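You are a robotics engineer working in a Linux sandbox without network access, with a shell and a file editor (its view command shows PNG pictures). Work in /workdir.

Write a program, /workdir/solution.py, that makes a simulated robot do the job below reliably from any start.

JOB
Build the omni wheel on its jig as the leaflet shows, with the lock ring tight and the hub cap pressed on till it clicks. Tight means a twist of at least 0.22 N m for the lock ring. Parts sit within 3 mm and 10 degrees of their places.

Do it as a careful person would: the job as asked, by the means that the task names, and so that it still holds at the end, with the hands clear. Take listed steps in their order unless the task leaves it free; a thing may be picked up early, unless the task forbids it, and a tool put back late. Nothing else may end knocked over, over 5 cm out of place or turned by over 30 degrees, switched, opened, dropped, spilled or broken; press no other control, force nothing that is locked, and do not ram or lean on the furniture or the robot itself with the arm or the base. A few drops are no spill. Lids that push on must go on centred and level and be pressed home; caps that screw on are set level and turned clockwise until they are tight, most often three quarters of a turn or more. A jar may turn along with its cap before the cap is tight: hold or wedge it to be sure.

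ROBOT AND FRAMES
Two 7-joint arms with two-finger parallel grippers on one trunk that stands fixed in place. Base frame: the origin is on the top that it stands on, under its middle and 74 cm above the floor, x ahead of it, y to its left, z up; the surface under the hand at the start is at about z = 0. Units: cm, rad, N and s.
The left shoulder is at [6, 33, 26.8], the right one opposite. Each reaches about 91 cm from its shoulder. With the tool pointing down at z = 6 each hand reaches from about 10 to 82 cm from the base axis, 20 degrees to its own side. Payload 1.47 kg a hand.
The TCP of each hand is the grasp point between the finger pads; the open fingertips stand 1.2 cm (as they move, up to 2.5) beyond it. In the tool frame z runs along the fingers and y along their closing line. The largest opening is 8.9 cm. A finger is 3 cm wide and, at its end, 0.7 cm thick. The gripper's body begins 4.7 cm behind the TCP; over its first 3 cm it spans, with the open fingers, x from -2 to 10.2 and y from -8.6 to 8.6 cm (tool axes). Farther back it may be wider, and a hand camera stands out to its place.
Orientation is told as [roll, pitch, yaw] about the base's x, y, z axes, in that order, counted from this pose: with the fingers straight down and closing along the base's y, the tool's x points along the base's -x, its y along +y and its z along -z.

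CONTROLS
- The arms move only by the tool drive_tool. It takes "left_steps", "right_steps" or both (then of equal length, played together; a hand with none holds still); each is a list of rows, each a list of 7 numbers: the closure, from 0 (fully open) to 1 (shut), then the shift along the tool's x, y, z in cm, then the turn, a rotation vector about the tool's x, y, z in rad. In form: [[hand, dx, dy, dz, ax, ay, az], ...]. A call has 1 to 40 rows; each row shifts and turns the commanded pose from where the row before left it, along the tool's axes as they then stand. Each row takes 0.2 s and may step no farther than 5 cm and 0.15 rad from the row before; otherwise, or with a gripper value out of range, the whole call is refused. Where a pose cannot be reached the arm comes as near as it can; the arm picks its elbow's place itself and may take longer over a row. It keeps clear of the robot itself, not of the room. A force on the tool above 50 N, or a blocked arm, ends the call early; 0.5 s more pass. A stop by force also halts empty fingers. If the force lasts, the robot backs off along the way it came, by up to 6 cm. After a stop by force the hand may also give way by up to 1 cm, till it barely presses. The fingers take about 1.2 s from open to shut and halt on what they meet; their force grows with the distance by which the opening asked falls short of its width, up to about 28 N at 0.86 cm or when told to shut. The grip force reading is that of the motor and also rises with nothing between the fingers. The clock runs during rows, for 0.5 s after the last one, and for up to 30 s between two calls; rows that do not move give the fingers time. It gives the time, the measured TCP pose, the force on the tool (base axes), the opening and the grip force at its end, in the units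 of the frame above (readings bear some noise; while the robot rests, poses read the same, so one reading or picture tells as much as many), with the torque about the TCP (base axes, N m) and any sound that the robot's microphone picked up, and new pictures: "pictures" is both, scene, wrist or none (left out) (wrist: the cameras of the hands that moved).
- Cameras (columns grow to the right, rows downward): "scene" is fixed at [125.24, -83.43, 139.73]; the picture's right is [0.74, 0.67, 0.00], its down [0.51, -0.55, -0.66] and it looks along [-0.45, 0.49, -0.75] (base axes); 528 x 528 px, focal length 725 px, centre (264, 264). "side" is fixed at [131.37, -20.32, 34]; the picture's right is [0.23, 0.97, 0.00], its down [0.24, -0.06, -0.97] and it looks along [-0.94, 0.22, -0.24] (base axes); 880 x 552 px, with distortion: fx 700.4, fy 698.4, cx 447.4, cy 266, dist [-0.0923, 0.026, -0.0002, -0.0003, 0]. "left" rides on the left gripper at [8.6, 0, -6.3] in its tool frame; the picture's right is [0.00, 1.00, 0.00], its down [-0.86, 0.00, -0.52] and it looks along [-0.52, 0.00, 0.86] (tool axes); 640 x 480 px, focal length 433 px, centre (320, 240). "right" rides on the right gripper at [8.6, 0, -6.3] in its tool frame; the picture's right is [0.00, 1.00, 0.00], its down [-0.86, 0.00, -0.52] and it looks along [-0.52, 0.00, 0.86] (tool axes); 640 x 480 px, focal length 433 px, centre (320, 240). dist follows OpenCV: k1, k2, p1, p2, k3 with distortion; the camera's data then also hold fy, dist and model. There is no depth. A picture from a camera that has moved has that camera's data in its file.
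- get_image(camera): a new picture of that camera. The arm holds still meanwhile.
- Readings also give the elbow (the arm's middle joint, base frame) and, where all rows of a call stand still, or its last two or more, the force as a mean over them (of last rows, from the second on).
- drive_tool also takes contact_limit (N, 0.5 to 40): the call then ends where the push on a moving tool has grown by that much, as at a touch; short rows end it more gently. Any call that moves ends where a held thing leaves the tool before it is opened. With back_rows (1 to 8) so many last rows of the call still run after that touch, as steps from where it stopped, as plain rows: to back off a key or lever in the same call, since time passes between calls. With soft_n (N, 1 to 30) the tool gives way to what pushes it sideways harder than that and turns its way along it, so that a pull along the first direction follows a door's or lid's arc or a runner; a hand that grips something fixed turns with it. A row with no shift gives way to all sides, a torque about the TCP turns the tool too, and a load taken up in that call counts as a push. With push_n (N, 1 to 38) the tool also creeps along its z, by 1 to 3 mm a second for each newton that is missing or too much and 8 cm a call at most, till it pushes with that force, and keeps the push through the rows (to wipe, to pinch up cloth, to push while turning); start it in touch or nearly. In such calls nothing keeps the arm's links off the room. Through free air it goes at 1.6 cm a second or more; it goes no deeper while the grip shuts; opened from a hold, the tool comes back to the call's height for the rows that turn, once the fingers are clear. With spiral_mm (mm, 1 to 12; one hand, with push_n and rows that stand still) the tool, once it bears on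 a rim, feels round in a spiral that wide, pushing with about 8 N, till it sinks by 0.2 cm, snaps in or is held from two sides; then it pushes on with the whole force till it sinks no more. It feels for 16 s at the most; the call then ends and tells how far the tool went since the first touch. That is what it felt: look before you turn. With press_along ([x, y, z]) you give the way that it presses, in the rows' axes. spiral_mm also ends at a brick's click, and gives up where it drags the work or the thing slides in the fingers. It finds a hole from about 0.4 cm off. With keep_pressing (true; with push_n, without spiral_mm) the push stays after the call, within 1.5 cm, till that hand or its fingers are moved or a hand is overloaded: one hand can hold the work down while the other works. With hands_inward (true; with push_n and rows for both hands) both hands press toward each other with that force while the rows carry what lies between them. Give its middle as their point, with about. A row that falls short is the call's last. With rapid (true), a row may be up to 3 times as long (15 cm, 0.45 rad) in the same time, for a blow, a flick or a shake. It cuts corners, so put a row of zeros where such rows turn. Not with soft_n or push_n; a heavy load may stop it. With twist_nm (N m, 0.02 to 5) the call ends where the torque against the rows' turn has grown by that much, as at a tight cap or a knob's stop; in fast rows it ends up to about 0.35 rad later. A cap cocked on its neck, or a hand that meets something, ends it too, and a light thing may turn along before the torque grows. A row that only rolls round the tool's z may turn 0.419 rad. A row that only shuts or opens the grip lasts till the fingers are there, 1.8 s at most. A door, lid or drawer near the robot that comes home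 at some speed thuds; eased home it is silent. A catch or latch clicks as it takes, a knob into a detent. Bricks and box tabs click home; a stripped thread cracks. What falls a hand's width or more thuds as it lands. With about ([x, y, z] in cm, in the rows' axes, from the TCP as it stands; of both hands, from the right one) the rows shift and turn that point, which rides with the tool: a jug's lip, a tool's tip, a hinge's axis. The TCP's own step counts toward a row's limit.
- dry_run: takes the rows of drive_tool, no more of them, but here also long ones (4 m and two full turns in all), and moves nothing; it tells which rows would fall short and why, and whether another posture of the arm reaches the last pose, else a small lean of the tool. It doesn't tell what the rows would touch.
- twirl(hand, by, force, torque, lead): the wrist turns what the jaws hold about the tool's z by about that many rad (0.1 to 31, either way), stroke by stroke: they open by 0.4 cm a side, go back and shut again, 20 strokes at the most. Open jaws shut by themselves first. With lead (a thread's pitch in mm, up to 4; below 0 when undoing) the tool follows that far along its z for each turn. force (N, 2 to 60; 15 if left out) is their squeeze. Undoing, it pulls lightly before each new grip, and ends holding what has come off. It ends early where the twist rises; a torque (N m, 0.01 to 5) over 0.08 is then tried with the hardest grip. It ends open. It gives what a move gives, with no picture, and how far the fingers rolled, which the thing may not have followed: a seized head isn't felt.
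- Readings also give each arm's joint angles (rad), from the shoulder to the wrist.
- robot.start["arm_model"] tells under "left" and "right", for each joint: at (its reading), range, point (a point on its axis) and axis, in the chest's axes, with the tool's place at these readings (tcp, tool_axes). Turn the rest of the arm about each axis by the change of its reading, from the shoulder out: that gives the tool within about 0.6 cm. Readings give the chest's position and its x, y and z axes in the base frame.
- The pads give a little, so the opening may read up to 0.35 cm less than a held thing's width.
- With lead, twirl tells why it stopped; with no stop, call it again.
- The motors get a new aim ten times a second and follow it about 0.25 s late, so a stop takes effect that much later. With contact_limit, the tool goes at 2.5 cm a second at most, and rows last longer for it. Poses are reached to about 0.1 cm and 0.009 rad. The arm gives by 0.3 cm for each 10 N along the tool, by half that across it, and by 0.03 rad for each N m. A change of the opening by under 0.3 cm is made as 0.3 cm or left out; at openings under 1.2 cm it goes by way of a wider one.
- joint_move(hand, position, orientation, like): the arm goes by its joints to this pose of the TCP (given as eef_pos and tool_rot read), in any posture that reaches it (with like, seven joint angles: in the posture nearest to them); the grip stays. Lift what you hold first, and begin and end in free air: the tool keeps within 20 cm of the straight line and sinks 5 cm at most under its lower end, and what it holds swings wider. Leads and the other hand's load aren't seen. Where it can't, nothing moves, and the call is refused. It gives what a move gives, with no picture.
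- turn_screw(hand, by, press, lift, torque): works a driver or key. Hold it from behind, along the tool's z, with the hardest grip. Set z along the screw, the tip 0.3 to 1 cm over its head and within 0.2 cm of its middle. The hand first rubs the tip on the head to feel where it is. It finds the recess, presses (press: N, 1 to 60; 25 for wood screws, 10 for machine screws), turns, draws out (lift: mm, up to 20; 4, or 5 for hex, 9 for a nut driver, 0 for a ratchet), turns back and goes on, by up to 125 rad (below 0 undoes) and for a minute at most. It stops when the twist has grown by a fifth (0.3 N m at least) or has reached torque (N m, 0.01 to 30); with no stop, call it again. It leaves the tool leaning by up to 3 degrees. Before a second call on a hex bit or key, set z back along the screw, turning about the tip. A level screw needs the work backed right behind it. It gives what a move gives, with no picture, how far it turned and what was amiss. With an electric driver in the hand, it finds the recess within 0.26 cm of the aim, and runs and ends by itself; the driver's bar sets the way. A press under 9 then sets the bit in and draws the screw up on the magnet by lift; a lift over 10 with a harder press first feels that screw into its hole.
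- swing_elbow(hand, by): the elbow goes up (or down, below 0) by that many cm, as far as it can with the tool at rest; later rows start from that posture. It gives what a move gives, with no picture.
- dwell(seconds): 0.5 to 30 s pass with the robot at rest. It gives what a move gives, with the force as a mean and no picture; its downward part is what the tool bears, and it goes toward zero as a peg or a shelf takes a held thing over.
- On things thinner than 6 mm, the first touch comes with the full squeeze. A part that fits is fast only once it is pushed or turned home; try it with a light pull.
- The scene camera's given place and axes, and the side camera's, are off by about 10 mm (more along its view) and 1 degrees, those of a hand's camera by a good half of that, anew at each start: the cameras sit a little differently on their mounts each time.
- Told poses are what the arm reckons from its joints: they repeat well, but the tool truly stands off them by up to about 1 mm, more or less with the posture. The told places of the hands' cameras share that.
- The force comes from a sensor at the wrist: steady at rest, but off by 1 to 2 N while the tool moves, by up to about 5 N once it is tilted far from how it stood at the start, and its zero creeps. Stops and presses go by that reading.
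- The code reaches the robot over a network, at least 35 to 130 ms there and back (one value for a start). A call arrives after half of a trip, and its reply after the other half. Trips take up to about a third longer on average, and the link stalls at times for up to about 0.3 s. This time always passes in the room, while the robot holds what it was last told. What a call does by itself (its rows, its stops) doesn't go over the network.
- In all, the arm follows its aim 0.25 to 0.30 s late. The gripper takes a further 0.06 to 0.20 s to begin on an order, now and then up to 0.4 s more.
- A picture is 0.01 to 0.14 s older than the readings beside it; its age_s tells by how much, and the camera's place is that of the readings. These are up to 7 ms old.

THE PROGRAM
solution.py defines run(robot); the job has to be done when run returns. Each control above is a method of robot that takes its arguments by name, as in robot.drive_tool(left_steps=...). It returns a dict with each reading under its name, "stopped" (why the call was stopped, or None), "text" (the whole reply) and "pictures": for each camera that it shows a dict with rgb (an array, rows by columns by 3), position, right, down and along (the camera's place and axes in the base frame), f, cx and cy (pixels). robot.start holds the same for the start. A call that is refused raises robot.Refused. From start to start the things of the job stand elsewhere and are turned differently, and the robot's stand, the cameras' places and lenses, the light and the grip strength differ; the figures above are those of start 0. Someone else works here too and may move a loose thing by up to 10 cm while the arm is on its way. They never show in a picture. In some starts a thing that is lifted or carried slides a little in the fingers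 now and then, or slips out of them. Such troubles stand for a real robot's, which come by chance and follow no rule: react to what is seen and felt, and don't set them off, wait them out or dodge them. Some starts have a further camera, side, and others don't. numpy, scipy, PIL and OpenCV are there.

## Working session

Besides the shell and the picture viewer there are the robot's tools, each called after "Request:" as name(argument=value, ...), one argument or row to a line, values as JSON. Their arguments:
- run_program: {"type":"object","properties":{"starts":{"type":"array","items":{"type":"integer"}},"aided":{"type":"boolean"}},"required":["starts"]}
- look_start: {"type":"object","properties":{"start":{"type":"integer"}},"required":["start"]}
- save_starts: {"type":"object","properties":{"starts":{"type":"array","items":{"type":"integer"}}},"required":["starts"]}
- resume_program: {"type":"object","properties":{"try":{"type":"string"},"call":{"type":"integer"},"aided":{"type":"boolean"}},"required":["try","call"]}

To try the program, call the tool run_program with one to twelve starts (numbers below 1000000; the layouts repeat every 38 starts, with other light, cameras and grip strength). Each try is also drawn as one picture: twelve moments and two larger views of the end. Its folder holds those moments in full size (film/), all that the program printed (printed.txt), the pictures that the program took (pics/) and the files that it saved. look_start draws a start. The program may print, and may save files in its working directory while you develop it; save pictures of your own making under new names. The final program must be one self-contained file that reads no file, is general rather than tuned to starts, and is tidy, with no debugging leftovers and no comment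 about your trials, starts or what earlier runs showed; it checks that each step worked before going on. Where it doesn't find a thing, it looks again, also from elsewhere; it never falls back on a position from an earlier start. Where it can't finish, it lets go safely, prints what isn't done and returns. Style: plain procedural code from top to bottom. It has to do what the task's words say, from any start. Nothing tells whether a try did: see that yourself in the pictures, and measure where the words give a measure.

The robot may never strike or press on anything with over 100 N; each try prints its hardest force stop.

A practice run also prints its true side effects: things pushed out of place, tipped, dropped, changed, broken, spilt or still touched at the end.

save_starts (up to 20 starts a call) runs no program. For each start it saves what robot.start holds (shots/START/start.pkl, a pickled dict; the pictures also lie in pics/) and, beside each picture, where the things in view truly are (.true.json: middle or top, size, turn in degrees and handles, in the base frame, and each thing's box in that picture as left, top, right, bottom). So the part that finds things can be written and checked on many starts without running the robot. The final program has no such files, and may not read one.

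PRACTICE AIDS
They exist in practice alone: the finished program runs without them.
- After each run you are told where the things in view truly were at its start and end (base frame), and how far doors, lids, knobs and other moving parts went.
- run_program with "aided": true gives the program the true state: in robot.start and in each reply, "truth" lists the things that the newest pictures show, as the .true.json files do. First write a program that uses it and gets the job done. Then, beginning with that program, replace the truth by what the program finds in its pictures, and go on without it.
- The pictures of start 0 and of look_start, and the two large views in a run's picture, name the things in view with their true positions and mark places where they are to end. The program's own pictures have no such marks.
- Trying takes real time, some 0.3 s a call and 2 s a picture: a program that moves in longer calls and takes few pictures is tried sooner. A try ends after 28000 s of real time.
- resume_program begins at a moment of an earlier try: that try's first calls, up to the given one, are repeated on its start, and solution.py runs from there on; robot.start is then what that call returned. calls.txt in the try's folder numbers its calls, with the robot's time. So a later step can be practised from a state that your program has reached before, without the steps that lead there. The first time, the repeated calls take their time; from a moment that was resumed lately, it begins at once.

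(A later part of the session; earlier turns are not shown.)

```bash
cd /workdir; cat build.py; wc -l src/*.py; cat src/g_job.py
```

```text
import glob,sys,re
s='\n\n\n'.join(open(f).read().strip('\n') for f in sorted(glob.glob('/workdir/src/*.py')))+'\n'
open('/workdir/final.py','w').write(s)
if 'final' in sys.argv: open('/workdir/solution.py','w').write(s)
else:
    import shutil,time
    d='/workdir/snap/%d'%(time.time()*1000); shutil.copytree('/workdir/src',d); shutil.copy('/workdir/devrun.py',d+'/devrun.txt')
    extra=open(sys.argv[1]).read() if len(sys.argv)>1 else ''
    open('/workdir/solution.py','w').write(f"SRC={d!r}\nexec(open(SRC+'/devrun.txt').read())\n"+extra)
print(len(s.splitlines()),'lines')
   87 src/a_head.py
   98 src/b_shapes.py
  388 src/c_vision.py
  231 src/d_arms.py
  187 src/e_moves.py
  268 src/f_find.py
  596 src/g_job.py
 1855 total


# ---------------------------------------------------------------- handling parts

PARTS = {"hub": 1, "grooved plate": 1, "roller": 6, "cover plate": 1, "lock ring": 1, "hub cap": 1}
# width in the fingers, opening round it, height of the fingertips over the part's origin, turn of the tool on it
GRIP = {"hub": (2.8, 5.4, 1.6, np.pi / 6), "grooved plate": (6.8, 8.2, 0.15, np.pi / 2),
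        "roller": (2.67, 4.0, -0.3, 0.0), "cover plate": (4.28, 6.0, 0.55, 0.0),
        "lock ring": (4.55, 6.2, 0.25, 0.0), "hub cap": (2.76, 4.5, 0.4, 0.0)}
PLATE_BY_RIM = (4.8, 6.2, 0.3, np.pi / 2)  # leaning fingers reach the rim round the plate's hole with their corners
# width and height of the band by which a part is gripped after a fall
ROUND = {"hub": (4.38, 0.6), "lock ring": (4.55, 0.56), "hub cap": (2.76, 0.56)}
# the greatest lean of the fingers with which a part can be built in
DIRECT = {"hub": 0.35, "grooved plate": 0.0, "roller": 0.45, "cover plate": 0.25, "lock ring": 0.0, "hub cap": 0.25}
# heights of the part's origin where it first meets the wheel and where it comes to stand, and what it is aimed by
SEAT = {"hub": (JIG_POST, JIG_SEAT, "jig"), "grooved plate": (8.1, 3.7, "hub"),
        "roller": (5.3, 4.3, "grooved plate"), "cover plate": (8.1, 4.6, "grooved plate"),
        "lock ring": (8.1, 6.9, "cover plate"), "hub cap": (8.1, 8.0, "lock ring")}
HOME = {"lock ring": 6.0, "hub cap": 7.4}  # heights once screwed down or pressed on
STRUCK = {"grooved plate": "hub", "roller": "roller", "cover plate": "roller"}  # what a falling part may knock loose
PITCH = 0.15
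TWIST = 0.35  # N m, safely above the 0.22 that counts as tight
ROLLER_DROP = 0.7  # the spokes keep the fingers from going lower
CANT = 0.22
HOVER = 9.0


def grip_of(kind, tilt):
    return PLATE_BY_RIM if kind == "grooved plate" and tilt else GRIP[kind]


def holds(kind, tilt):
    """Poses of the tool, in the part's frame, that grip it with the fingers leaning by this much."""
    width, _, tips, first = grip_of(kind, tilt)
    corner = 1.5 * np.sign(tilt)
    middling = np.clip(0.45 / np.tan(2 * abs(tilt) + 1e-6), -0.3, 1.2)  # keeps the line of contact well inside the pads
    lean = shift(x=-np.sign(tilt) * middling) @ leaning(tilt) @ shift(x=corner, z=-tip_reach(width))
    step = SIXTH if kind == "cover plate" else PERIOD[kind] or np.pi / 6
    return [shift(z=tips, yaw=first + yaw) @ DOWN @ lean for yaw in np.arange(0, 2 * np.pi - 0.01, step)]


def upright_lean(load):
    """The lean of the tool at which a load so held stands upright."""
    return np.arctan2(load[0, 2], -load[2, 2])


def righting_holds(kind, pose):
    """Holds on a round part in any attitude; the closing line is level, so that leaning the tool turns it upright."""
    width, height = ROUND[kind]
    centre, axis = apply(pose, (0, 0, height)), pose[:3, 2]
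    room = centre[2] - lowest(kind, pose) - 0.12
    deep = np.clip(room - 0.3, 0.3, 0.6)
    for yaw in COMPASS if abs(axis[2]) > 0.97 else np.arctan2(axis[1], axis[0]) + np.array([0, np.pi]):
        for lean in (0.0, 0.25, -0.25, 0.5, -0.5, 0.75, 1.05):
            overhang = (room - deep * np.cos(lean)) / max(abs(np.sin(lean)), 0.01)
            pads = shift(x=np.sign(lean) * np.clip(1.5 - overhang, -0.3, 1.25), z=deep - tip_reach(width))
            hold = np.linalg.inv(pose) @ shift(*centre, yaw) @ DOWN @ leaning(lean) @ pads
            needed = upright_lean(np.linalg.inv(hold))
            left = abs(needed - np.clip(needed, -0.5, 1.05))
            yield 8 * max(left - 0.45, 0) + 6 * (left > 1.7) + 2 * abs(lean), (width, width + 1.7), [hold], False


def shifting_holds(kind, pose):
    """Holds that are only good for moving a round part to where there is more room.

    One on its side is taken by its two ends, one that lies flat under the wheel's rim with the edges of the pads.
    """
    middle, outward = middle_of(kind), out_from_under(pose[:3, 3])
    if abs(pose[2, 2]) < 0.5:
        length = 2 * middle[2]
        across = frame(rotation=spin(2, -np.pi / 2) @ spin(0, np.pi / 2)) @ shift(z=0.35 - tip_reach(length))
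        for lean in (0.0, 0.3, -0.3, 0.6, -0.6):
            hold = shift(*middle, np.arctan2(pose[2, 1], pose[2, 0]) + lean) @ across
            yield 30 + 4 * abs(lean), (length, length + 1.7), [hold, hold @ shift(yaw=np.pi)], False
    elif outward is not None:
        width = ROUND[kind][0]
        tips = shift(*apply(pose, middle), outward) @ shift(x=1.1, z=-0.3)
        hold = np.linalg.inv(pose) @ tips @ DOWN @ shift(z=-tip_reach(width))
        yield -9, (width, width + 1.7), [hold, hold @ shift(yaw=np.pi)], False


def grips(kind, pose):
    """The ways to take a part, the best first: (cost, width and opening, holds, whether it can be built in so held)."""
    if kind in ROUND and not resting(kind, pose) and (kind != "hub" or pose[2, 2] < 0.9):
        return sorted([*righting_holds(kind, pose), *shifting_holds(kind, pose)], key=lambda grip: grip[0])
    tilts = (0.0, 0.1, -0.1, 0.2, -0.2, 0.3, -0.3, 0.4, -0.4, 0.5, -0.5, 0.6, -0.6, 0.75, -0.75, 0.9, 1.05)
    most = DIRECT[kind] if resting(kind, pose) else -1.0
    return [(8 * abs(tilt), grip_of(kind, tilt)[:2], holds(kind, tilt), abs(tilt) <= most)
            for tilt in tilts if kind != "grooved plate" or not 0 < abs(tilt) < 0.45]


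def seats(kind, cant=0.0):
    """The poses at which the part may be let go on the wheel; a roller and the hand may be canted toward the hub."""
    _, height, under = SEAT[kind]
    base = BUILT[under][1]
    if kind == "roller":
        weight = np.exp(1j * SIXTH * np.arange(6))  # the loose plate tips if its load is more lopsided than one roller
        lopsided = np.abs(weight + sum(weight[k] for k in range(6) if ("roller", k) in BUILT))
        empty = [k for k in range(6) if ("roller", k) not in BUILT]
        empty = [k for k in empty if lopsided[k] < 1.1] or empty
        return [bay(k) @ frame((0, 0, ROLLER_DROP + 2.2 * cant), spin(0, -cant) @ spin(2, turn))
                for k in empty for turn in (0, np.pi)]
    return [shift(*base[:2, 3], height, heading(base) + yaw)
            for yaw in np.arange(0, 2 * np.pi - 0.01, PERIOD[kind] or np.pi / 12)]


def bay(k):
    plate = BUILT["grooved plate"][1]
    return shift(*plate[:2, 3], SEAT["roller"][1], heading(plate) + k * SIXTH) @ shift(x=ROLLER_ORBIT, yaw=np.pi / 2)


def way_down(hand, kind, hold, targets, height, ignore):
    """The easiest of these targets to bring a part down to from this far above: (cost, postures, target)."""
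    extra = hand_balls(GRIP[kind][0] + 1.0, (kind, np.linalg.inv(hold)))
    ways = [[lift(target, z) @ target @ hold for z in (height, height / 2, 0)] for target in targets]
    options = [(*posture(hand, way, extra, ignore, -0.5), target) for way, target in zip(ways, targets)]
    return min(options, key=lambda option: option[0])


def way_to_seat(hand, kind, hold):
    height = SEAT[kind][0] + (6 if kind in ("hub", "roller") else 4) - seats(kind)[0][2, 3]
    cost, postures, seat = way_down(hand, kind, hold, seats(kind), height, obstacles("built"))
    if postures is None and kind == "roller":
        cost, postures, seat = way_down(hand, kind, hold, seats(kind, CANT), height, obstacles("built"))
        cost += 3.5
    return cost, postures, seat


def approach(kind, pose, hold):
    """The tool's way to a grip: from above, then along the part's axis or, to a fallen round one, along the fingers."""
    fallen, step = kind in ROUND and not resting(kind, pose), HOVER / 2
    back = pose @ hold @ shift(z=-step) if fallen else pose @ shift(z=step) @ hold
    return shift(z=max(step, HOVER + (pose @ hold - back)[2, 3])) @ back, back, pose @ hold


def plan_grip(kind, pose, variety):
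    """The best way to take the part: (hand, hold, width and opening, postures, whether it can be built in so held).

    With variety, ways that cost up to so much more get their chance too.
    """
    furnish(kind, pose)
    passes = [[], obstacles("loose")]
    if not resting(kind, pose):
        under, low = ([name for name in obstacles("built") if ROOM[name][-1, 3] < level]
                      for level in (lowest(kind, pose) + 0.5, apply(pose, middle_of(kind))[2]))
        most = low + [name for name in obstacles("built") if name[1] != "hub"]
        passes = [under] + [some + obstacles("loose") for some in (under, low, most)]
    best = (np.inf, None)
    for ignore in passes:
        for price, jaws, options, buildable in grips(kind, pose):
            for hand in NOW["ready"] if price < best[0] else ():
                reached = [(*posture(hand, approach(kind, pose, hold), hand_balls(jaws[1]), ignore, -0.6), hold)
                           for hold in options]
                cost, postures, hold = min(reached, key=lambda option: option[0] + DICE.uniform(0, variety))
                if postures is not None:
                    onward = min(way_to_seat(hand, kind, hold)[0], 9) if buildable else 9 * resting(kind, pose)
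                    cost += price + onward + DICE.uniform(0, variety) + (hand != NOW["busy"]) + NOW[hand]["setbacks"]
                    best = min(best, (cost, (hand, hold, jaws, postures, onward < 9)), key=lambda option: option[0])
        if best[1]:
            NOW["busy"] = best[1][0]
            return best[1]
    raise Trouble("no hand reaches it")


def take(kind, guess, variety):
    """Looks at the part, grips it and lifts it. Gives the hand and whether it can go straight on to the wheel."""
    hand, _, (_, wide), postures, _ = plan_grip(kind, guess, variety)
    travel(hand, postures, wide)
    first = look(hand)
    note(first)
    pose = locate(first, kind, guess)
    if pose is None:
        raise Trouble("it is not where it seemed to be")
    hand, hold, (width, wide), postures, direct = plan_grip(kind, pose, variety)
    travel(hand, postures, wide)
    glide(hand, shift(z=4.5) @ pose @ hold)
    second = look(hand)
    screens = hiding()
    pose, _ = fit_round([first, second], kind, pose, freedom(kind, 1.0, 1.0, 0.0, 0.2), screens, (14, 9, 5, 3, 2.5))
    for level in np.array([0.0, BOARD_TOP]) + ROLLER_R * (kind == "roller"):
        if abs(pose[2, 3] - level) < 0.4:
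            pose = shift(z=level - pose[2, 3]) @ pose
    pose, share = fit([second], kind, pose, freedom(kind, 1.0, 0.0, 0.0, 0.2), screens, WIDE)
    if share < SURE[kind]:
        note(second)
        raise Trouble("it has been moved")
    goal = pose @ hold
    glide(hand, shift(z=4.5) @ goal)
    if glide(hand, goal, contact_limit=5) and tool(hand)[2, 3] > goal[2, 3] + 0.3:
        raise Trouble("the fingers met something")
    set_jaws(hand, width - 1.3)
    shot = look(hand)
    pose, share = fit([shot], kind, pose, freedom(kind, 0.5, 0.0, 0.0, 0.1), screens, WIDE)
    if abs(opening(hand) - width) > 0.35 or share < 0.8 * SURE[kind]:
        raise Trouble("the grip is not right")
    forget(kind, pose)
    NOW[hand]["load"] = (kind, np.linalg.inv(tool(hand)) @ pose)
    NOW[hand]["gripped"] = (NOW[hand]["load"][1], *seen_in_hand(hand, shot))
    NOW["origin"] = pose
    rise(hand, HOVER)
    return hand, direct


def seen_in_hand(hand, shot, enough=0.0):
    """The load's pose in the tool's frame as the picture shows it, and how well it shows.

    It is looked for further along the pads until enough of its outline shows.
    """
    kind, load = NOW[hand]["load"]
    slack = [0.5, 0.05, 0.5, 0.01, 0.2, 0.01]
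    best = fit([shot], kind, tool(hand) @ load, slack, (), (5, 3, 2.5), about=tool(hand))
    for _ in range(60):
        if best[1] < enough:
            slid = tool(hand) @ nudge(DICE.uniform((-0.4, 0, -0.3, 0, -0.15, 0), (0.4, 0, 1.0, 0, 0.15, 0)))
            best = max(best, fit([shot], kind, slid @ load, slack, (), WIDE, about=slid), key=lambda item: item[1])
    return np.linalg.inv(tool(hand)) @ best[0], best[1]


def check_load(hand, shot):
    """Corrects the load's pose by what it has slid since it was gripped; gives the tool's pose in the part's frame.

    A picture tells little along the line of sight, so a change along it counts as a slide downward as far as it can.
    """
    kind, (load, before, usual) = NOW[hand]["load"][0], NOW[hand]["gripped"]
    after, share = seen_in_hand(hand, shot, 0.8 * usual)
    if share < 0.62 * usual:
        raise Trouble("it has shifted in the fingers")
    change = between(before, after)
    sight = apply(np.linalg.inv(before), EYE[:3, 3])
    sight /= np.linalg.norm(sight)
    change[:3] -= sight * np.clip(change[:2] @ sight[:2] / (sight[:2] @ sight[:2]), -0.35, 0.35)
    change[3:] *= np.linalg.norm(change[3:]) > (0.12 if kind in ("roller", "hub cap") else 0.05)
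    NOW[hand]["load"] = (kind, load @ nudge(change))
    return np.linalg.inv(load @ nudge(change))


def load_at(hand):
    return tool(hand) @ NOW[hand]["load"][1]


def let_go(hand, height):
    kind, pose = NOW[hand]["load"][0], load_at(hand)
    set_jaws(hand, opening(hand) + (0.75 if kind == "roller" else 1.1))
    NOW[hand]["load"] = None
    glide(hand, lift(pose, height) @ NOW[hand]["aim"])
    return pose


def put_down(hand):
    """Lowers the held part till it stands and lets go of it."""
    kind = NOW[hand]["load"][0]
    for height, pace, force in ((1.5, 0.5, 4), (-0.4, 0.2, 3)):
        if glide(hand, shift(z=height - lowest(kind, load_at(hand))) @ tool(hand), pace=pace, contact_limit=force):
            break
    remember(kind, let_go(hand, HOVER))


def free_spots(kind, here):
    """Free spots between things that are known to stand on the table, the handiest first."""
    furnish(sure=0.7)
    jig = BUILT["jig"][1]
    marks = [NOW["origin"], jig, shift(14, -33), shift(14, 33)]
    marks += [pose for seen in SEEN.values() for score, pose in seen if score > 1.8]
    spots = DICE.dirichlet(np.full(len(marks), 1.5 / len(marks)), 600) @ np.array([mark[:3, 3] for mark in marks])
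    spots[:, 2] = 0.5
    gaps = [gap_to(faces, spots[:, None], 0) - 4 * (name in ("leaflet", *HANDS)) for name, faces in ROOM.items()]
    spare = np.min(gaps + [np.linalg.norm(spots, axis=1) - 12], 0) - radius_of(kind)
    cost = cdist(spots, [jig[:3, 3], here[:3, 3]]) @ (1, 0.3) + 8 * np.maximum(4 - spare, 0)
    furnish()
    chosen = []
    for i in np.argsort(cost):
        if spare[i] > 0.8 and all(np.linalg.norm(spots[i, :2] - other) > 2.5 for other in chosen):
            chosen.append(spots[i, :2])
    return chosen[:40]


def set_aside(hand):
    """Stands the held part, as nearly upright as may be, on a free spot from which a hand can bring it to the wheel."""
    kind, load = NOW[hand]["load"]
    hold, plain = np.linalg.inv(load), holds(kind, 0.0)[0]
    lean = upright_lean(load) if abs(load[1, 2]) < 0.9 else 0.0  # held by its ends, it stays on its side
    if abs(lean - np.clip(lean, -0.5, 1.05)) > 1.8:  # it can't even be stood on its edge, so it is laid down flat
        lean = wrap(lean + np.pi)
    spots = free_spots(kind, load_at(hand))
    builders = [other for other in NOW["ready"] if way_to_seat(other, kind, plain)[0] < 7]
    for lean in dict.fromkeys(np.clip(lean, [-0.75, -0.5, -0.3], [1.05, 0.85, 0.6])):
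        rest = DOWN @ leaning(lean) @ load
        rest[:3, 3] = 0
        fingers = apply(rest @ hold, np.vstack(finger_shapes(opening(hand))))
        rest[2, 3] = -min(lowest(kind, rest), fingers[:, 2].min())
        for x, y in spots:
            targets = [shift(x, y, 0, yaw) @ rest for yaw in COMPASS]
            cost, postures, target = way_down(hand, kind, hold, targets, HOVER, ())
            uprights = [shift(x, y, ROLLER_R * (kind == "roller"), heading(target) + yaw) for yaw in (0, np.pi)]
            onward = (way_down(other, kind, plain, uprights, HOVER, ())[0] for other in builders)
            if cost < 3 + 3 * abs(lean) and any(price < 3.5 for price in onward):
                travel(hand, postures)
                glide(hand, shift(z=3.8) @ target @ hold)
                return put_down(hand)
    raise Trouble("there is no free spot for it")


def retrieve(kind, guess, variety):
    """Finds a part that has fallen or lies askew and, unless it stands well on the table, stands it there."""
    pose = examine(kind, guess)
    forget(kind, pose)
    remember(kind, pose)
    if resting(kind, pose):
        return
    hand, hold, (width, wide), postures, _ = plan_grip(kind, pose, variety)
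    ROOM["loose", kind] = prism(pose, corners_of(kind))
    travel(hand, postures, wide)
    if not glide(hand, tool_at(hand, postures[1]), contact_limit=5):
        glide(hand, pose @ hold, pace=0.25, contact_limit=4)
    if np.linalg.norm(between(tool(hand), pose @ hold)[:3]) > 1.5:
        raise Trouble("the fingers met something")
    set_jaws(hand, width - 1.3)
    if abs(opening(hand) - width) > 0.4:
        raise Trouble("the grip is not right")
    forget(kind, pose)
    NOW[hand]["load"] = (kind, np.linalg.inv(tool(hand)) @ pose)
    hold, axis = np.linalg.inv(NOW[hand]["load"][1]), BUILT["hub" if "hub" in BUILT else "jig"][1]
    outward = out_from_under(pose[:3, 3])
    if apart(pose, axis) < 1.2 and pose[2, 2] > 0.7 and kind != "roller":  # cocked, it would draw the hub up with it
        glide(hand, shift(*axis[:2, 3], pose[2, 3] + 0.4, heading(pose)) @ hold, contact_limit=8)
    elif "plate" in kind and pose[2, 2] < 0.7:
        glide(hand, pose @ shift(z=1.5) @ hold, contact_limit=8)
    elif outward is not None:
        glide(hand, shift(*apply(shift(yaw=outward), (9.5 - apart(pose, axis), 0, 0.3))) @ tool(hand), contact_limit=8)
    if glide(hand, shift(z=HOVER + 1) @ tool(hand), contact_limit=12):
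        remember(kind, let_go(hand, 3))
        raise Trouble("it is caught on something")
    set_aside(hand)


# ---------------------------------------------------------------- building

def remeasure(shots, name, extra=()):
    """Measures a part on the jig anew; the hub and the plates have some play and may have turned."""
    kind, pose = BUILT[name]
    screens, slack = hiding(name) + list(extra), freedom(kind, 0.3, 0.0, 0.0, 0.1)
    best = (0.6 * SURE[kind], pose)
    for turn in (0.0, 0.06, -0.06, 0.12, -0.12) if PERIOD[kind] == SIXTH else (0.0,):
        found, share = fit(shots, kind, pose @ shift(yaw=turn), slack, screens, (7, 4, 3, 2.5))
        if share > best[0] and apart(found, pose) < 0.35:
            best = (share + 0.05, found)
    BUILT[name] = (kind, best[1])
    for k in range(6):
        if ("roller", k) in BUILT:
            BUILT["roller", k] = ("roller", bay(k))


def go_over_seat(hand, kind, hold):
    furnish()
    _, postures, seat = way_to_seat(hand, kind, hold)
    if postures is None:
        raise Blocked("the hand can't reach the seat")
    travel(hand, postures)
    return seat


def bring(hand):
    """Carries the held part to its seat and lowers it till it stands. Gives the seat."""
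    kind, load = NOW[hand]["load"]
    mouth, height, under = SEAT[kind]
    seat = go_over_seat(hand, kind, np.linalg.inv(load))
    for _ in range(3):
        shot = look(hand)
        hold = check_load(hand, shot)
        remeasure([shot], under, pieces(kind, load_at(hand), 1.05))
        seat = min(seats(kind) + seats(kind, CANT), key=lambda other: np.linalg.norm(between(seat, other)))
        above = shift(z=mouth + 0.7 - seat[2, 3]) @ seat
        glide(hand, above @ hold, contact_limit=8)
        hold = check_load(hand, look(hand))
        glide(hand, above @ hold, contact_limit=8)
        if kind == "roller":
            glide(hand, seat @ hold, pace=0.3, contact_limit=4)
        else:
            glide(hand, shift(z=-0.4) @ seat @ hold, pace=0.25, contact_limit=4)
            if load_at(hand)[2, 3] > height + (0.2 if kind == "lock ring" else 0.45):
                press(hand, 6, spiral_mm=4)
        if kind == "lock ring" and load_at(hand)[2, 3] < height - 0.3:
            NOW[hand]["load"] = (kind, turned_over(kind, NOW[hand]["load"][1]))
            raise Trouble("the thread doesn't take it this way up")
        if load_at(hand)[2, 3] < seat[2, 3] + (0.2 if kind == "roller" else 0.45):
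            return seat
        rise(hand, mouth + 4 - load_at(hand)[2, 3])
    raise Trouble("it doesn't go on")


def press(hand, force, **options):
    down = tool(hand)[:3, :3].T @ [0, 0, -1]
    drive(hand, [[NOW[hand]["closure"]] + [0.0] * 6] * 6, push_n=force, press_along=down.tolist(), **options)


def judge(shots, name, kind, seat):
    """Where the pictures show the part near its seat (None if they don't), and whether it is home."""
    slack = freedom(kind, 0.5, 0.5, 0.1 * (kind != "hub cap"), 0.1)  # the cap is too round to show a lean
    pose, share = fit(shots, kind, seat, slack, hiding(name), (12, 7, 4, 3, 2.5))
    if share < 0.6 * SURE[kind]:
        return None, False
    off = between(seat, pose)
    return pose, np.linalg.norm(off[:2]) < 0.35 and off[2] + 1.5 * np.linalg.norm(off[3:5]) < 0.3 and abs(off[5]) < 0.2


def inspect(kind):
    """Looks over the wheel from three sides and notes which parts of this kind are home, and which lie askew on it."""
    _, height, under = SEAT[kind]
    height = HOME.get(kind, height)
    shots = views_round((*BUILT[under][1][:2, 3], height + 1), 20)
    if kind == "roller":
        remeasure(shots, under)
    base = BUILT[under][1]
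    on_axis = shift(*base[:2, 3], height, heading(base))
    spots = {(kind, k): bay(k) for k in range(6)} if kind == "roller" else {kind: on_axis}
    for name, seat in spots.items():
        pose, home = judge(shots, name, kind, seat)
        was_home = BUILT.pop(name, None)
        if home:
            BUILT[name] = (kind, seat if kind == "roller" else shift(*pose[:2, 3], height, heading(pose)))
        elif was_home or pose is not None:
            remember(kind, seat)


def screw_on(hand, seat):
    """Runs the lock ring down in long strokes and tightens it; tells whether it came tight."""
    width, hold = GRIP["lock ring"][0], holds("lock ring", 0.0)[0]
    set_jaws(hand, width + 1.2)
    if not NOW[hand]["load"]:
        seat = go_over_seat(hand, "lock ring", hold)
        glide(hand, seat @ hold)
    NOW[hand]["load"] = None
    rolls = np.linspace(-2.8, 2.8, 15)
    sweep = np.c_[np.tile(joints(hand)[:6], (len(rolls), 1)), SIDE[hand] * rolls]
    make_room(hand, sweep)
    barred = rolls[leeway(hand, sweep, hand_balls(width + 1.2), obstacles("built")) < 0.3]
    first = barred[barred < roll(hand)].max(initial=-3.2) + 0.4
    last = barred[barred > roll(hand)].min(initial=3.2) - 0.4

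    def roll_to(angle, **options):
        turn = angle - roll(hand)
        steps = int(abs(turn) / 0.4) + 1
        rows = [[NOW[hand]["closure"], 0, 0, 0, 0, 0, turn / steps] for _ in range(steps)]
        lead = PITCH * turn / (2 * np.pi) if options else 0.0
        rows.insert(steps // 2, [NOW[hand]["closure"], 0, 0, lead, 0, 0, 0])
        NOW[hand]["aim"] = NOW[hand]["aim"] @ shift(z=lead, yaw=turn)
        return drive(hand, rows, **options)

    def new_grip(angle):
        set_jaws(hand, width + 1.2)
        roll_to(angle)
        glide(hand, shift(*seat[:2, 3], HOME["lock ring"] + 0.15, heading(NOW[hand]["aim"] @ DOWN)) @ hold)

    left = 2 * np.pi * ((seat[2, 3] - HOME["lock ring"]) / PITCH - 0.6)
    while left > 0.1 and last - first > 1:
        new_grip(first)
        set_jaws(hand, width - 1.3)
        if roll_to(min(last, first + left), twist_nm=0.2):
            break
        left -= last - first
    for _ in range(8):
        new_grip((first + last) / 2)
        stopped = order("twirl", hand=hand, by=6.3, force=20, torque=TWIST, lead=10 * PITCH)
        if "rose to the torque" in str(stopped):
            break
    set_jaws(hand, width + 1.6)
    rise(hand, 6)
    return "rose to the torque" in str(stopped)


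def tighten(hand, seat):
    """Screws the lock ring on and gives its pose. It isn't pulled at, for the whole wheel might come with it.

    Only a ring that spins freely on the cover plate is given up as loose: it lies the wrong way up.
    """
    for _ in range(3):
        try:
            tight = screw_on(hand, seat)
            inspect("lock ring")
            if count("lock ring"):
                return BUILT["lock ring"][1] if tight else turned_over(*BUILT.pop("lock ring"))
        except Trouble as trouble:
            print(f"lock ring: {trouble}")
            recover()
    raise Trouble("the lock ring doesn't come tight on its seat")


def press_on(hand, seat):
    """Presses the hub cap home, in the fingers first and then, if it hasn't clicked, with their tips."""
    for force in (10, 16):
        if "snap" not in NOW["heard"]:
            press(hand, force)
    let_go(hand, 6)
    if "snap" not in NOW["heard"]:
        set_jaws(hand, 0.0)
        tips = shift(*seat[:2, 3], seat[2, 3] + CAP_HIGH + tip_reach(0.0), heading(tool(hand) @ DOWN)) @ DOWN
        glide(hand, shift(z=1.0) @ tips)
        glide(hand, shift(z=-1.0) @ tips, pace=0.25, contact_limit=4)
        press(hand, 30)
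        rise(hand, 6)
    if "snap" in NOW["heard"]:
        BUILT["hub cap"] = ("hub cap", shift(*seat[:2, 3], HOME["hub cap"]))


def build_in(hand):
    """Puts the held part on its seat and gives the seat. The lock ring stays in the fingers, to be screwed on."""
    kind, NOW["heard"] = NOW[hand]["load"][0], ""
    seat = bring(hand)
    if kind == "hub cap":
        press_on(hand, seat)
    elif kind != "lock ring":
        let_go(hand, 6)
    return seat


def recover():
    """Leaves both hands empty and above the things on the table."""
    for hand in HANDS:
        for step in (set_aside, put_down):
            if NOW[hand]["load"] and opening(hand) > OPEN * (1 - NOW[hand]["closure"]) + 0.6:
                with contextlib.suppress(Trouble):
                    rise(hand, max(0.1, 10 - load_at(hand)[2, 3]))
                    step(hand)
        if NOW[hand]["load"]:
            remember(NOW[hand]["load"][0], frame((*load_at(hand)[:2, 3], ASKEW), load_at(hand)[:3, :3]))
            NOW[hand]["load"] = None
            order("dwell", seconds=2)
        if tool(hand)[2, 3] < 11:
            with contextlib.suppress(Trouble):
                set_jaws(hand, min(OPEN, opening(hand) + 1))
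                rise(hand, 13 - tool(hand)[2, 3])


def count(kind):
    return sum(other == kind for other, _ in BUILT.values())


def due():
    """The kinds of part that are still to go on, in their order."""
    return [kind for kind, number in PARTS.items() if count(kind) < number]


def mount(kind):
    """Fetches one part of this kind and builds it in, trying again where a step fails."""
    before = count(kind)
    for hand in HANDS:
        NOW[hand]["setbacks"] = 0
    for attempt, guess in zip(range(24), places(kind)):
        direct, seat = False, None
        try:
            if resting(kind, guess):
                hand, direct = take(kind, guess, 0.3 * attempt)
                if direct:
                    seat = build_in(hand)
                else:
                    set_aside(hand)
            else:
                retrieve(kind, guess, 0.3 * attempt)
                if kind in STRUCK:
                    inspect(STRUCK[kind])
        except Trouble as trouble:
            print(f"{kind}: {trouble}")
            if isinstance(trouble, Blocked):
                NOW[NOW["busy"]]["setbacks"] += 5
                SEEN[kind].append((1.0, guess))
            else:
                doubt(kind, guess)
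            recover()
        if kind == "lock ring" and seat is not None:
            seat = tighten(hand, seat)
        elif kind != "lock ring" and direct and count(kind) == before:
            inspect(kind)
        if count(kind) > before:
            SEEN[kind] = [(score, pose) for score, pose in SEEN[kind] if kind == "roller" and resting(kind, pose)]
        elif seat is not None:
            print(f"{kind}: it isn't home")
            remember(kind, seat)
        if count(kind) > before or due()[0] != kind:
            return
    raise Trouble(f"the {kind} could not be put on")


def run(robot):
    try:
        survey(robot)
        for _ in range(3 * sum(PARTS.values())):
            if due():
                mount(due()[0])
    except Trouble as trouble:
        print(f"Stopped: {trouble}.")
    recover()
    for hand in HANDS:
        if tool(hand)[2, 3] < 20:
            with contextlib.suppress(Trouble):
                rise(hand, 22 - tool(hand)[2, 3])
    print(f"Not put on: {', '.join(due())}." if due() else "The wheel is built.")
```

```bash
cd /workdir; for s in 1902 1914 1918 1920; do echo == $s; grep -n -B6 -A4 "no hand reaches" runs/047_start$s/log.txt | cut -c1-220 | head -40; done; cat src/f_find.py
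```

```text
== 1902
47-[104 t=219 r=344]     drive_tool {'contact_limit': 4} (26.46 -20.06 6.81 y-180.0 t5.4) F [-0.2, 0.6, 0.3] T [-0.06, -0.03, 0.01] stopped in row 10 (left hand): touch
48-[104 t=219 r=344] bring (26.36 -20.04 2.50 y30.0 t0.0) part (26.40 -20.03 2.52 y30.0 t0.3) q [ 1.2   0.51  0.03  1.85 -0.15  0.76 -1.81]
49-[106 t=222 r=346] let_go (26.40 -20.03 2.52 y30.0 t0.3) up 1.00 tool (26.51 -20.02 12.85 y180.0 t5.5)
50-[116 t=235 r=355]   fit judge hub [21, 22, 23] (26.41 -20.04 2.47 y90.0 t0.1) 0.85   err -0.09 -0.04 -0.03 yaw 0 
51-[116 t=235 r=355] judge hub True [ 0.   -0.05 -0.03 -0.    0.   -0.  ]
52-[116 t=235 r=355] mount =========== hub done
53:[116 t=235 r=357] !! grooved plate: no hand reaches it
54-[116 t=235 r=357] plan_grip grooved plate (16.21 7.75 0.00 y34.4 t0.0) left lean 0.00 direct True q [ 1.19 -0.14  0.    2.95  0.    0.33  2.31]
55-[121 t=242 r=363]   fit fit_round grooved plate [24] (16.36 8.92 0.00 y33.4 t0.0) 0.80   err -0.04 0.02 0.00 yaw 0 
56-[121 t=242 r=363] fit_round grooved plate [24] (16.36 8.92 0.00 y33.4 t0.0) 0.80 mid [16.36  8.92  0.45] tilt 0 truth [([16.4, 8.9, 0.5], 0)] [93.0]
57-[121 t=242 r=363] plan_grip grooved plate (16.36 8.92 0.00 y33.4 t0.0) left lean 0.00 direct True q [ 1.16 -0.17 -0.    2.98 -0.    0.33  2.27]
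== 1914
1-[0 t=0 r=65] fence (61.00 -27.90 0.00 y-89.6 t0.0) 1.5
2-[18 t=51 r=140]   fit calibrate jig [2, 3, 4, 5] (31.38 -24.94 -0.00 y90.0 t0.3) 0.95  [ 0.23  0.3  -0.71  0.04 -0.08 -0.2 ]
3-[22 t=61 r=183] fence (61.00 -28.20 0.00 y-89.6 t0.0) 1.5
4-[39 t=88 r=200]   fit calibrate jig [7, 8, 9, 10] (31.48 -25.00 0.00 y90.0 t0.2) 0.95  [ 0.15  0.05  0.64 -0.83 -0.61 -0.03]
5:[39 t=88 r=218] !! hub: no hand reaches it
6-[39 t=88 r=220] plan_grip hub (5.90 -14.48 0.00 y0.0 t0.0) left lean -0.00 direct True q [ 1.57  0.33 -0.    2.22  0.    0.59 -1.05]
7-[47 t=112 r=237]   fit fit_round hub [11] (6.84 -13.94 0.00 y-28.8 t0.0) 0.71   err -0.06 0.06 0.00 yaw -29 
8-[47 t=112 r=237]   fit fit_round hub [11] (6.83 -13.95 0.00 y-0.5 t0.0) 0.91   err -0.07 0.05 0.00 yaw -0 
9-[47 t=112 r=237]   fit fit_round hub [11] (6.83 -13.95 0.00 y-0.4 t0.0) 0.92   err -0.07 0.05 0.00 yaw -0 
== 1918
29-[62 t=123 r=237]     drive_tool {'contact_limit': 4} (36.41 -15.02 6.56 y179.2 t0.2) F [-0.2, 0.3, 0.3] T [0.0, -0.01, 0.01] stopped in row 10 (left hand): touch
30-[62 t=123 r=237] bring (36.46 -15.05 2.50 y29.9 t0.0) part (36.45 -15.08 2.41 y30.0 t0.1) q [ 1.01  0.52 -0.    1.82  0.    0.8  -2.15]
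31-[64 t=126 r=238] let_go (36.45 -15.08 2.41 y30.0 t0.1) up 1.00 tool (36.43 -15.00 12.64 y179.2 t0.3)
32-[74 t=138 r=247]   fit judge hub [16, 17, 18] (36.49 -15.07 2.44 y89.4 t0.0) 0.82   err -0.01 -0.07 -0.06 yaw 0 
33-[74 t=138 r=247] judge hub True [-0.02 -0.03 -0.06  0.    0.   -0.01]
34-[74 t=138 r=247] mount =========== hub done
35:[74 t=138 r=251] !! grooved plate: no hand reaches it
36-[74 t=138 r=251] plan_grip grooved plate (24.80 26.87 0.00 y45.8 t0.0) right lean 0.00 direct True q [ 1.27  0.79 -0.    1.51  0.    0.84 -0.06]
37-[84 t=169 r=294]   fit fit_round grooved plate [19] (27.40 24.83 0.00 y46.3 t0.0) 0.84   err 0.00 0.13 0.00 yaw 0 
38-[84 t=169 r=294] fit_round grooved plate [19] (27.40 24.83 0.00 y46.3 t0.0) 0.84 mid [27.4  24.83  0.45] tilt 0 truth [([27.4, 24.7, 0.5], 0)] [166.0]
39-[84 t=169 r=294] plan_grip grooved plate (27.40 24.83 0.00 y46.3 t0.0) right lean 0.00 direct True q [ 1.22  0.75 -0.    1.58  0.    0.81  0.93]
== 1920
1-[0 t=0 r=56] fence (52.00 21.60 0.00 y-43.7 t0.0) 1.5
2-[23 t=60 r=150]   fit calibrate jig [2, 3, 4, 5] (29.31 0.98 -0.00 y135.1 t0.4) 0.93  [-0.12  0.56  0.11  0.16 -0.14 -0.16]
3-[27 t=71 r=187] fence (51.70 21.30 0.00 y-43.7 t0.0) 1.5
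4-[47 t=106 r=216]   fit calibrate jig [7, 8, 9, 10] (29.37 0.96 0.00 y134.9 t0.0) 0.92  [-0.42 -0.04 -0.08  0.09  0.28  0.25]
5:[47 t=106 r=222] !! hub: no hand reaches it
6:[47 t=106 r=236] !! hub: no hand reaches it
7:[47 t=106 r=253] !! hub: no hand reaches it
8-[49 t=106 r=268] plan_grip hub (29.56 21.15 0.00 y0.0 t0.0) left lean -0.00 direct True q [ 0.47 -0.27  0.    2.97  0.    0.44 -1.1 ]
9-[53 t=134 r=275]   fit fit_round hub [13] (30.79 20.77 0.00 y-26.2 t0.0) 0.57   err 0.09 -0.13 0.00 yaw 27 
10-[53 t=134 r=275]   fit fit_round hub [13] (30.79 20.77 0.00 y6.5 t0.0) 0.75   err 0.09 -0.13 0.00 yaw -0 
11-[53 t=134 r=275]   fit fit_round hub [13] (30.78 20.77 0.00 y6.6 t0.0) 0.75   err 0.08 -0.13 0.00 yaw -0 


# ---------------------------------------------------------------- finding things

SEEN = {kind: [] for kind in SHAPES}  # (score, pose) of the loose things; the score is over 1 if seen from close by
BUILT = {}  # name: (kind, pose) of the jig and of the parts on it
COMPASS = np.arange(12) * np.pi / 6
ABOUT = np.array([0, 0.3, -0.3, 0.6, -0.6])
ASKEW = 3.0  # the height noted for a part whose attitude is not known


def pieces(kind, pose, swell=1.0):
    return [apply(pose, piece * swell) for piece in SHAPES[kind]]


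def screens_for(kind):
    """What may be mistaken for a loose part of this kind."""
    alike = {"hub": ("jig",), "grooved plate": ("jig",), "roller": ("roller",)}.get(kind, ())
    return [NOW["leaflet"]] + [piece for part in BUILT.values() if part[0] in alike for piece in pieces(*part, 1.1)]


def hiding(name=None):
    """What may hide a part: the leaflet and the wheel, save for the part of this name."""
    return [NOW["leaflet"]] + [piece for other, part in BUILT.items() if other != name for piece in pieces(*part, 1.03)]


def note(shot):
    """Brings what is known of the loose things up to date with a picture."""
    close = shot["name"] in HANDS
    eye = camera(shot)
    middle, reach = (shift(*(eye[:2, 3] + 20 * eye[:2, 2])), 20 + eye[2, 3]) if close else (shift(35, 0), 70)

    def in_view(pose):
        corners = apply(pose, oblong(2, 2, 0, 2))
        return apart(pose, middle) < reach - 3 and visible(shot, corners[None], [NOW["leaflet"]]).all()

    for kind in SHAPES:
        if kind not in BUILT:
            level = shift(z=BOARD_TOP + ROLLER_R) if kind == "roller" else np.eye(4)
            found = spot(shot, kind, level @ middle, reach, screens_for(kind))
            new = [(score + close, pose) for score, pose in found if score > 0.45]
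            if close:
                unseen = [old for old in SEEN[kind] if not in_view(old[1])]
                SEEN[kind] = new + [old for old in unseen if all(apart(old[1], pose) > 3 for _, pose in new)]
            else:
                SEEN[kind] += [one for one in new if all(apart(one[1], pose) > 4 for _, pose in SEEN[kind])]


def furnish(wanted=None, place=None, sure=1.65):
    """Enters what stands on the table as obstacles, except for the wanted part at its place."""
    for name in [name for name in ROOM if name[0] in ("loose", "built")]:
        del ROOM[name]
    for kind, sightings in SEEN.items():
        for i, (score, pose) in enumerate(sightings):
            if score > sure and not (kind == wanted and (kind != "roller" or apart(pose, place) < 2.2)):
                ROOM["loose", kind, i] = prism(pose, corners_of(kind), -0.5 if kind == "roller" else 0.0)
    for name, (kind, pose) in BUILT.items():
        for top in {piece[:, 2].max() for piece in SHAPES[kind]} - {0.0}:
            layer = np.vstack([piece for piece in SHAPES[kind] if piece[:, 2].max() == top])
            ROOM["built", name, top] = np.vstack([(0, 0, -1, -lowest(kind, pose)), prism(pose, layer, 0.2)])


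def obstacles(group):
    return [name for name in ROOM if name[0] == group]


def fence(leaflet, margin):
    """Enters the leaflet and the wall behind it as obstacles."""
    NOW["leaflet"] = apply(leaflet, LEAFLET * (1.02 + 0.02 * margin))
    face = leaflet @ LEAFLET_FACE
    slope = np.r_[face[:3, 2], face[:3, 2] @ face[:3, 3]]
    ROOM["leaflet"] = np.vstack([prism(leaflet, LEAFLET), slope]) + [0, 0, 0, margin]
    back, arms = leaflet[:3, 1], NOW["arms at start"]
    wall = max(back @ leaflet[:3, 3] + 13.5 - margin, (arms[:, :3] @ back + arms[:, 3]).max() + 0.5)
    ROOM["wall"] = -np.array([np.r_[back, wall]])


def fixed_views():
    return [look(name) for name in NOW["robot"].start["pictures"] if name not in HANDS]


def turning_views():
    """Pictures all round from both hands, each raised and turned on the spot."""
    for hand in HANDS:
        with contextlib.suppress(Trouble):
            rise(hand, max(1.0, 36 - tool(hand)[2, 3]))
            for angle in np.copysign(1, roll(hand)) * np.array([2.5, 1.5, 0.5, -0.5, -1.5, -2.5]):
                glide(hand, tool(hand) @ shift(yaw=angle - roll(hand)))
                yield look(hand)
    yield from fixed_views()


def find_leaflet(shots):
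    """Fences the leaflet off if one of these pictures shows it; a picture from a hand counts for more."""
    found = [(shot["name"] in HANDS, score, pose) for shot in shots
             for score, pose in [spot_leaflet(shot)] if score > 0.42]
    if found:
        close, _, pose = max(found, key=lambda item: 0.2 * item[0] + item[1])
        fence(pose, 1.5 if close else 4.0)
        return close, pose


def wider_views(middle):
    """Looks further and further for what was not found: from the fixed cameras, then from all over the table."""
    yield
    for shot in fixed_views():
        note(shot)
    yield
    spots = [shift(x, y) for x in (8, 30, 52, 76) for y in (-66, -44, -22, 0, 22, 44, 66)]
    for place in [middle] + sorted(spots, key=lambda place: apart(place, middle)):
        if min(gap_to(ROOM[name], place[None, :3, 3], 0) for name in ("wall", "leaflet")) > 0:
            hand = "left" if place[1, 3] > 0 else "right"
            furnish()
            outward = np.arctan2(place[1, 3] + 33 * SIDE[hand], place[0, 3] - 6)
            shot = view(hand, place[:3, 3] * [1, 1, 0], 38, outward + np.array([0.7, -0.7, 1.4, -1.4, 2.2, -2.2, 3.1]))
            for shot in [shot] + fixed_views()[:1] if shot else []:
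                note(shot)
            yield


def out_from_under(point):
    """The direction that leads out from under the wheel's rim; None for a point that isn't under it."""
    way = np.subtract(point, BUILT["jig"][1][:3, 3])
    if "grooved plate" in BUILT and way[2] < JIG_SEAT + FLANGE and 3 < np.hypot(*way[:2]) < 9:
        return np.arctan2(way[1], way[0])


def views_round(point, far):
    """Pictures of a point from three sides, by whichever hand gets there."""
    furnish()
    outward = out_from_under(point)
    for hand in sorted(NOW["ready"], key=lambda hand: hand != NOW["busy"]):
        turns = np.copysign(1, roll(hand)) * np.array([2.0, 0.0, -2.0])
        yaws = heading(tool(hand) @ DOWN) + roll(hand) - turns if outward is None else outward + np.pi - 0.4 * turns
        shots = [view(hand, point, far, yaw + ABOUT) for yaw in yaws + DICE.uniform(-0.3, 0.3)]
        shots = [shot for shot in shots if shot]
        if len(shots) >= 2:
            return shots
    raise Trouble("no hand gets a look at it")


def resting(kind, pose):
    """Whether the part stands upright and free on the table, or a roller lies level on the table or its board."""
    levels = ROLLER_R + np.array([0, BOARD_TOP]) if kind == "roller" else np.zeros(1)
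    upright = pose[2, 2] > np.cos(0.025 if "plate" in kind else 0.28 if kind == "hub cap" else 0.08)
    return upright and np.abs(pose[2, 3] - levels).min() < 0.35 and out_from_under(pose[:3, 3]) is None


def remember(kind, pose):
    """Notes a place at which the part is to be looked for first."""
    if resting(kind, pose):
        pose = shift(*pose[:2, 3], pose[2, 3] * (kind == "roller"), heading(pose))
    SEEN[kind].append((4.0, pose))


def forget(kind, pose):
    SEEN[kind] = [(score, other) for score, other in SEEN[kind] if kind == "roller" and apart(other, pose) > 2.2]


def doubt(kind, place):
    """Marks what was seen at this place as perhaps lying askew, by raising it off the table."""
    SEEN[kind] = [(score, shift(*pose[:2, 3], ASKEW) if apart(pose, place) < 2.2 and resting(kind, pose) else pose)
                  for score, pose in SEEN[kind]]


def examine(kind, guess):
    """The pose, in any attitude, of a part that has fallen near the guess."""
    known = [("roller", pose) for score, pose in SEEN["roller"] if score > 1.65 and resting("roller", pose)]
    alike = screens_for(kind) + [piece for part in known if kind == "roller" for piece in pieces(*part, 1.2)]
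    if kind == "hub":  # it shows well against the jig's black base
        alike.pop()
    first = point = np.r_[guess[:2, 3], 2.0]
    for _ in range(6):
        shots = views_round(point, 38 if point is first else 24)
        for shot in shots:
            note(shot)
        pose, share = search(shots, kind, point, alike, hiding()[1:])
        if pose is None:
            break
        pose = shift(z=max(0.0, -lowest(kind, pose))) @ pose
        middle = apply(pose, middle_of(kind))
        if point is first or np.linalg.norm(middle - point) > 5:
            point = middle
        elif share < {"hub": 0.5, "grooved plate": 0.45}.get(kind, 0.62):
            alike, point = alike + pieces(kind, pose, 1.3), first
        elif kind == "roller":
            return shift(*middle, heading(pose)) @ leaning(-np.arcsin(pose[2, 0]))
        elif kind == "hub cap" and not bore_shows(shots, pose):
            return fit(shots, kind, turned_over(kind, pose), freedom(kind, 0.5, 0.5, 0.1), hiding())[0]
        else:  # the ring and the grooved plate look alike from both sides
            upward = {"lock ring": guess[:3, 2] + [0, 0, 0.5], "grooved plate": (0, 0, 1)}.get(kind, pose[:3, 2])
            return pose if pose[:3, 2] @ upward > 0 else turned_over(kind, pose)
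    SEEN[kind].append((1.0, guess))
    raise Trouble("it is not to be seen there")


def places(kind):
    """Places where a thing may be, the likeliest first; a place counts for less each time that it is tried."""
    tried = []
    middle = next((pose for _, pose in SEEN[kind]), BUILT["jig"][1] if BUILT else shift(35, 0))
    for _ in wider_views(middle):
        for _ in range(12):
            merit = [score - min(3.0, 0.5 * sum(apart(pose, old) < 3 for old in tried)) for score, pose in SEEN[kind]]
            if max(merit, default=0) < 0.45:
                break
            tried.append(SEEN[kind].pop(int(np.argmax(merit)))[1])
            yield tried[-1]


def locate(shot, kind, guess):
    """The exact pose of a loose part near the guess, or None."""
    found = [(score, pose) for score, pose in spot(shot, kind, guess, 13, screens_for(kind)) if score > 0.35]
    screens, slack = hiding(), freedom(kind, 1.0, 1.0 * (kind == "roller"), 0.0, 0.2)
    for _, pose in sorted(found, key=lambda item: 0.02 * apart(item[1], guess) - item[0])[:2]:
        pose = snap(shot, kind, pose, 1.0, 0.08 if "plate" in kind else PERIOD[kind] / 2, screens)
        pose, share = fit_round([shot], kind, pose, slack, screens, NARROW)
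        if share > SURE[kind]:
            return pose


def calibrate(hand, jig):
    """Measures the jig from four sides, and with it how the hand's camera sits on its mount."""
    outward = np.arctan2(jig[1, 3] + 33 * SIDE[hand], jig[0, 3] - 6)
    shots, sense = [], -np.copysign(1, roll(hand))
    for turn, ahead, aside, far in ((0.8, 3, 5, 21), (2.3, -2, -5, 25), (-2.3, 3, -5, 20), (-0.8, -2, 5, 23)):
        yaw = outward + sense * turn
        shot = view(hand, apply(shift(*jig[:2, 3], 0, yaw), (ahead, aside, 0)), far, yaw + ABOUT)
        if shot:
            shots.append(shot)
    if len(shots) >= 3:
        pose, share = fit(shots, "jig", jig, [1, 1, 0.02, 0.004, 0.004, 0.1], spans=(24, 18, *WIDE), mount=True)
        if share > SURE["jig"]:
            for shot in shots:
                note(shot)
            NOW["ready"].append(hand)
            return shift(*pose[:3, 3], heading(pose))
    MOUNT[hand] = np.zeros(6)


def survey(robot):
    """Finds the leaflet and the jig, and makes the hands' cameras exact."""
    NOW.update(robot=robot, reading=robot.start, heard="", busy=None, ready=[])
    for hand in HANDS:
        NOW[hand] = {"closure": 0.0, "load": None, "aim": tool(hand), "setbacks": 0}
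        ROOM[hand] = prism(shift(6, -33 * SIDE[hand]), turned([(6.6, 1.3)]))
    NOW["arms at start"] = np.vstack([standing(hand) for hand in HANDS])
    shots = [shot_of(robot.start, name) for name in robot.start["pictures"]]
    leaflet = find_leaflet(shots) or next(filter(None, (find_leaflet([shot]) for shot in turning_views())), None)
    if not leaflet:
        raise Trouble("the leaflet is nowhere to be seen")
    for shot in sorted(shots, key=lambda shot: shot["name"] != "scene"):
        note(shot)
    for guess in places("jig"):
        hands = sorted(HANDS, key=lambda hand: abs(apart(guess, shift(6, -33 * SIDE[hand])) - 45))
        yaws = sorted(COMPASS, key=lambda yaw: abs(wrap(yaw - heading(tool(hands[0]) @ DOWN))))
        shot = view(hands[0], guess[:3, 3], 32, yaws)
        found = spot(shot, "jig", guess, 12, [NOW["leaflet"]]) if shot else []
        jig = calibrate(hands[0], found[0][1]) if found and found[0][0] > 0.6 else None
        if jig is not None:
            break
    else:
        raise Trouble("the jig is nowhere to be seen")
    BUILT["jig"], SEEN["jig"], NOW["origin"] = ("jig", jig), [], jig
    furnish()
    face = leaflet[1] @ LEAFLET_FACE
    shot = view(hands[0], apply(face, (0, 3, 12)), 28, heading(face) + np.pi / 2 + ABOUT)
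    find_leaflet([shot] if shot else [])
    calibrate(hands[1], jig)
```

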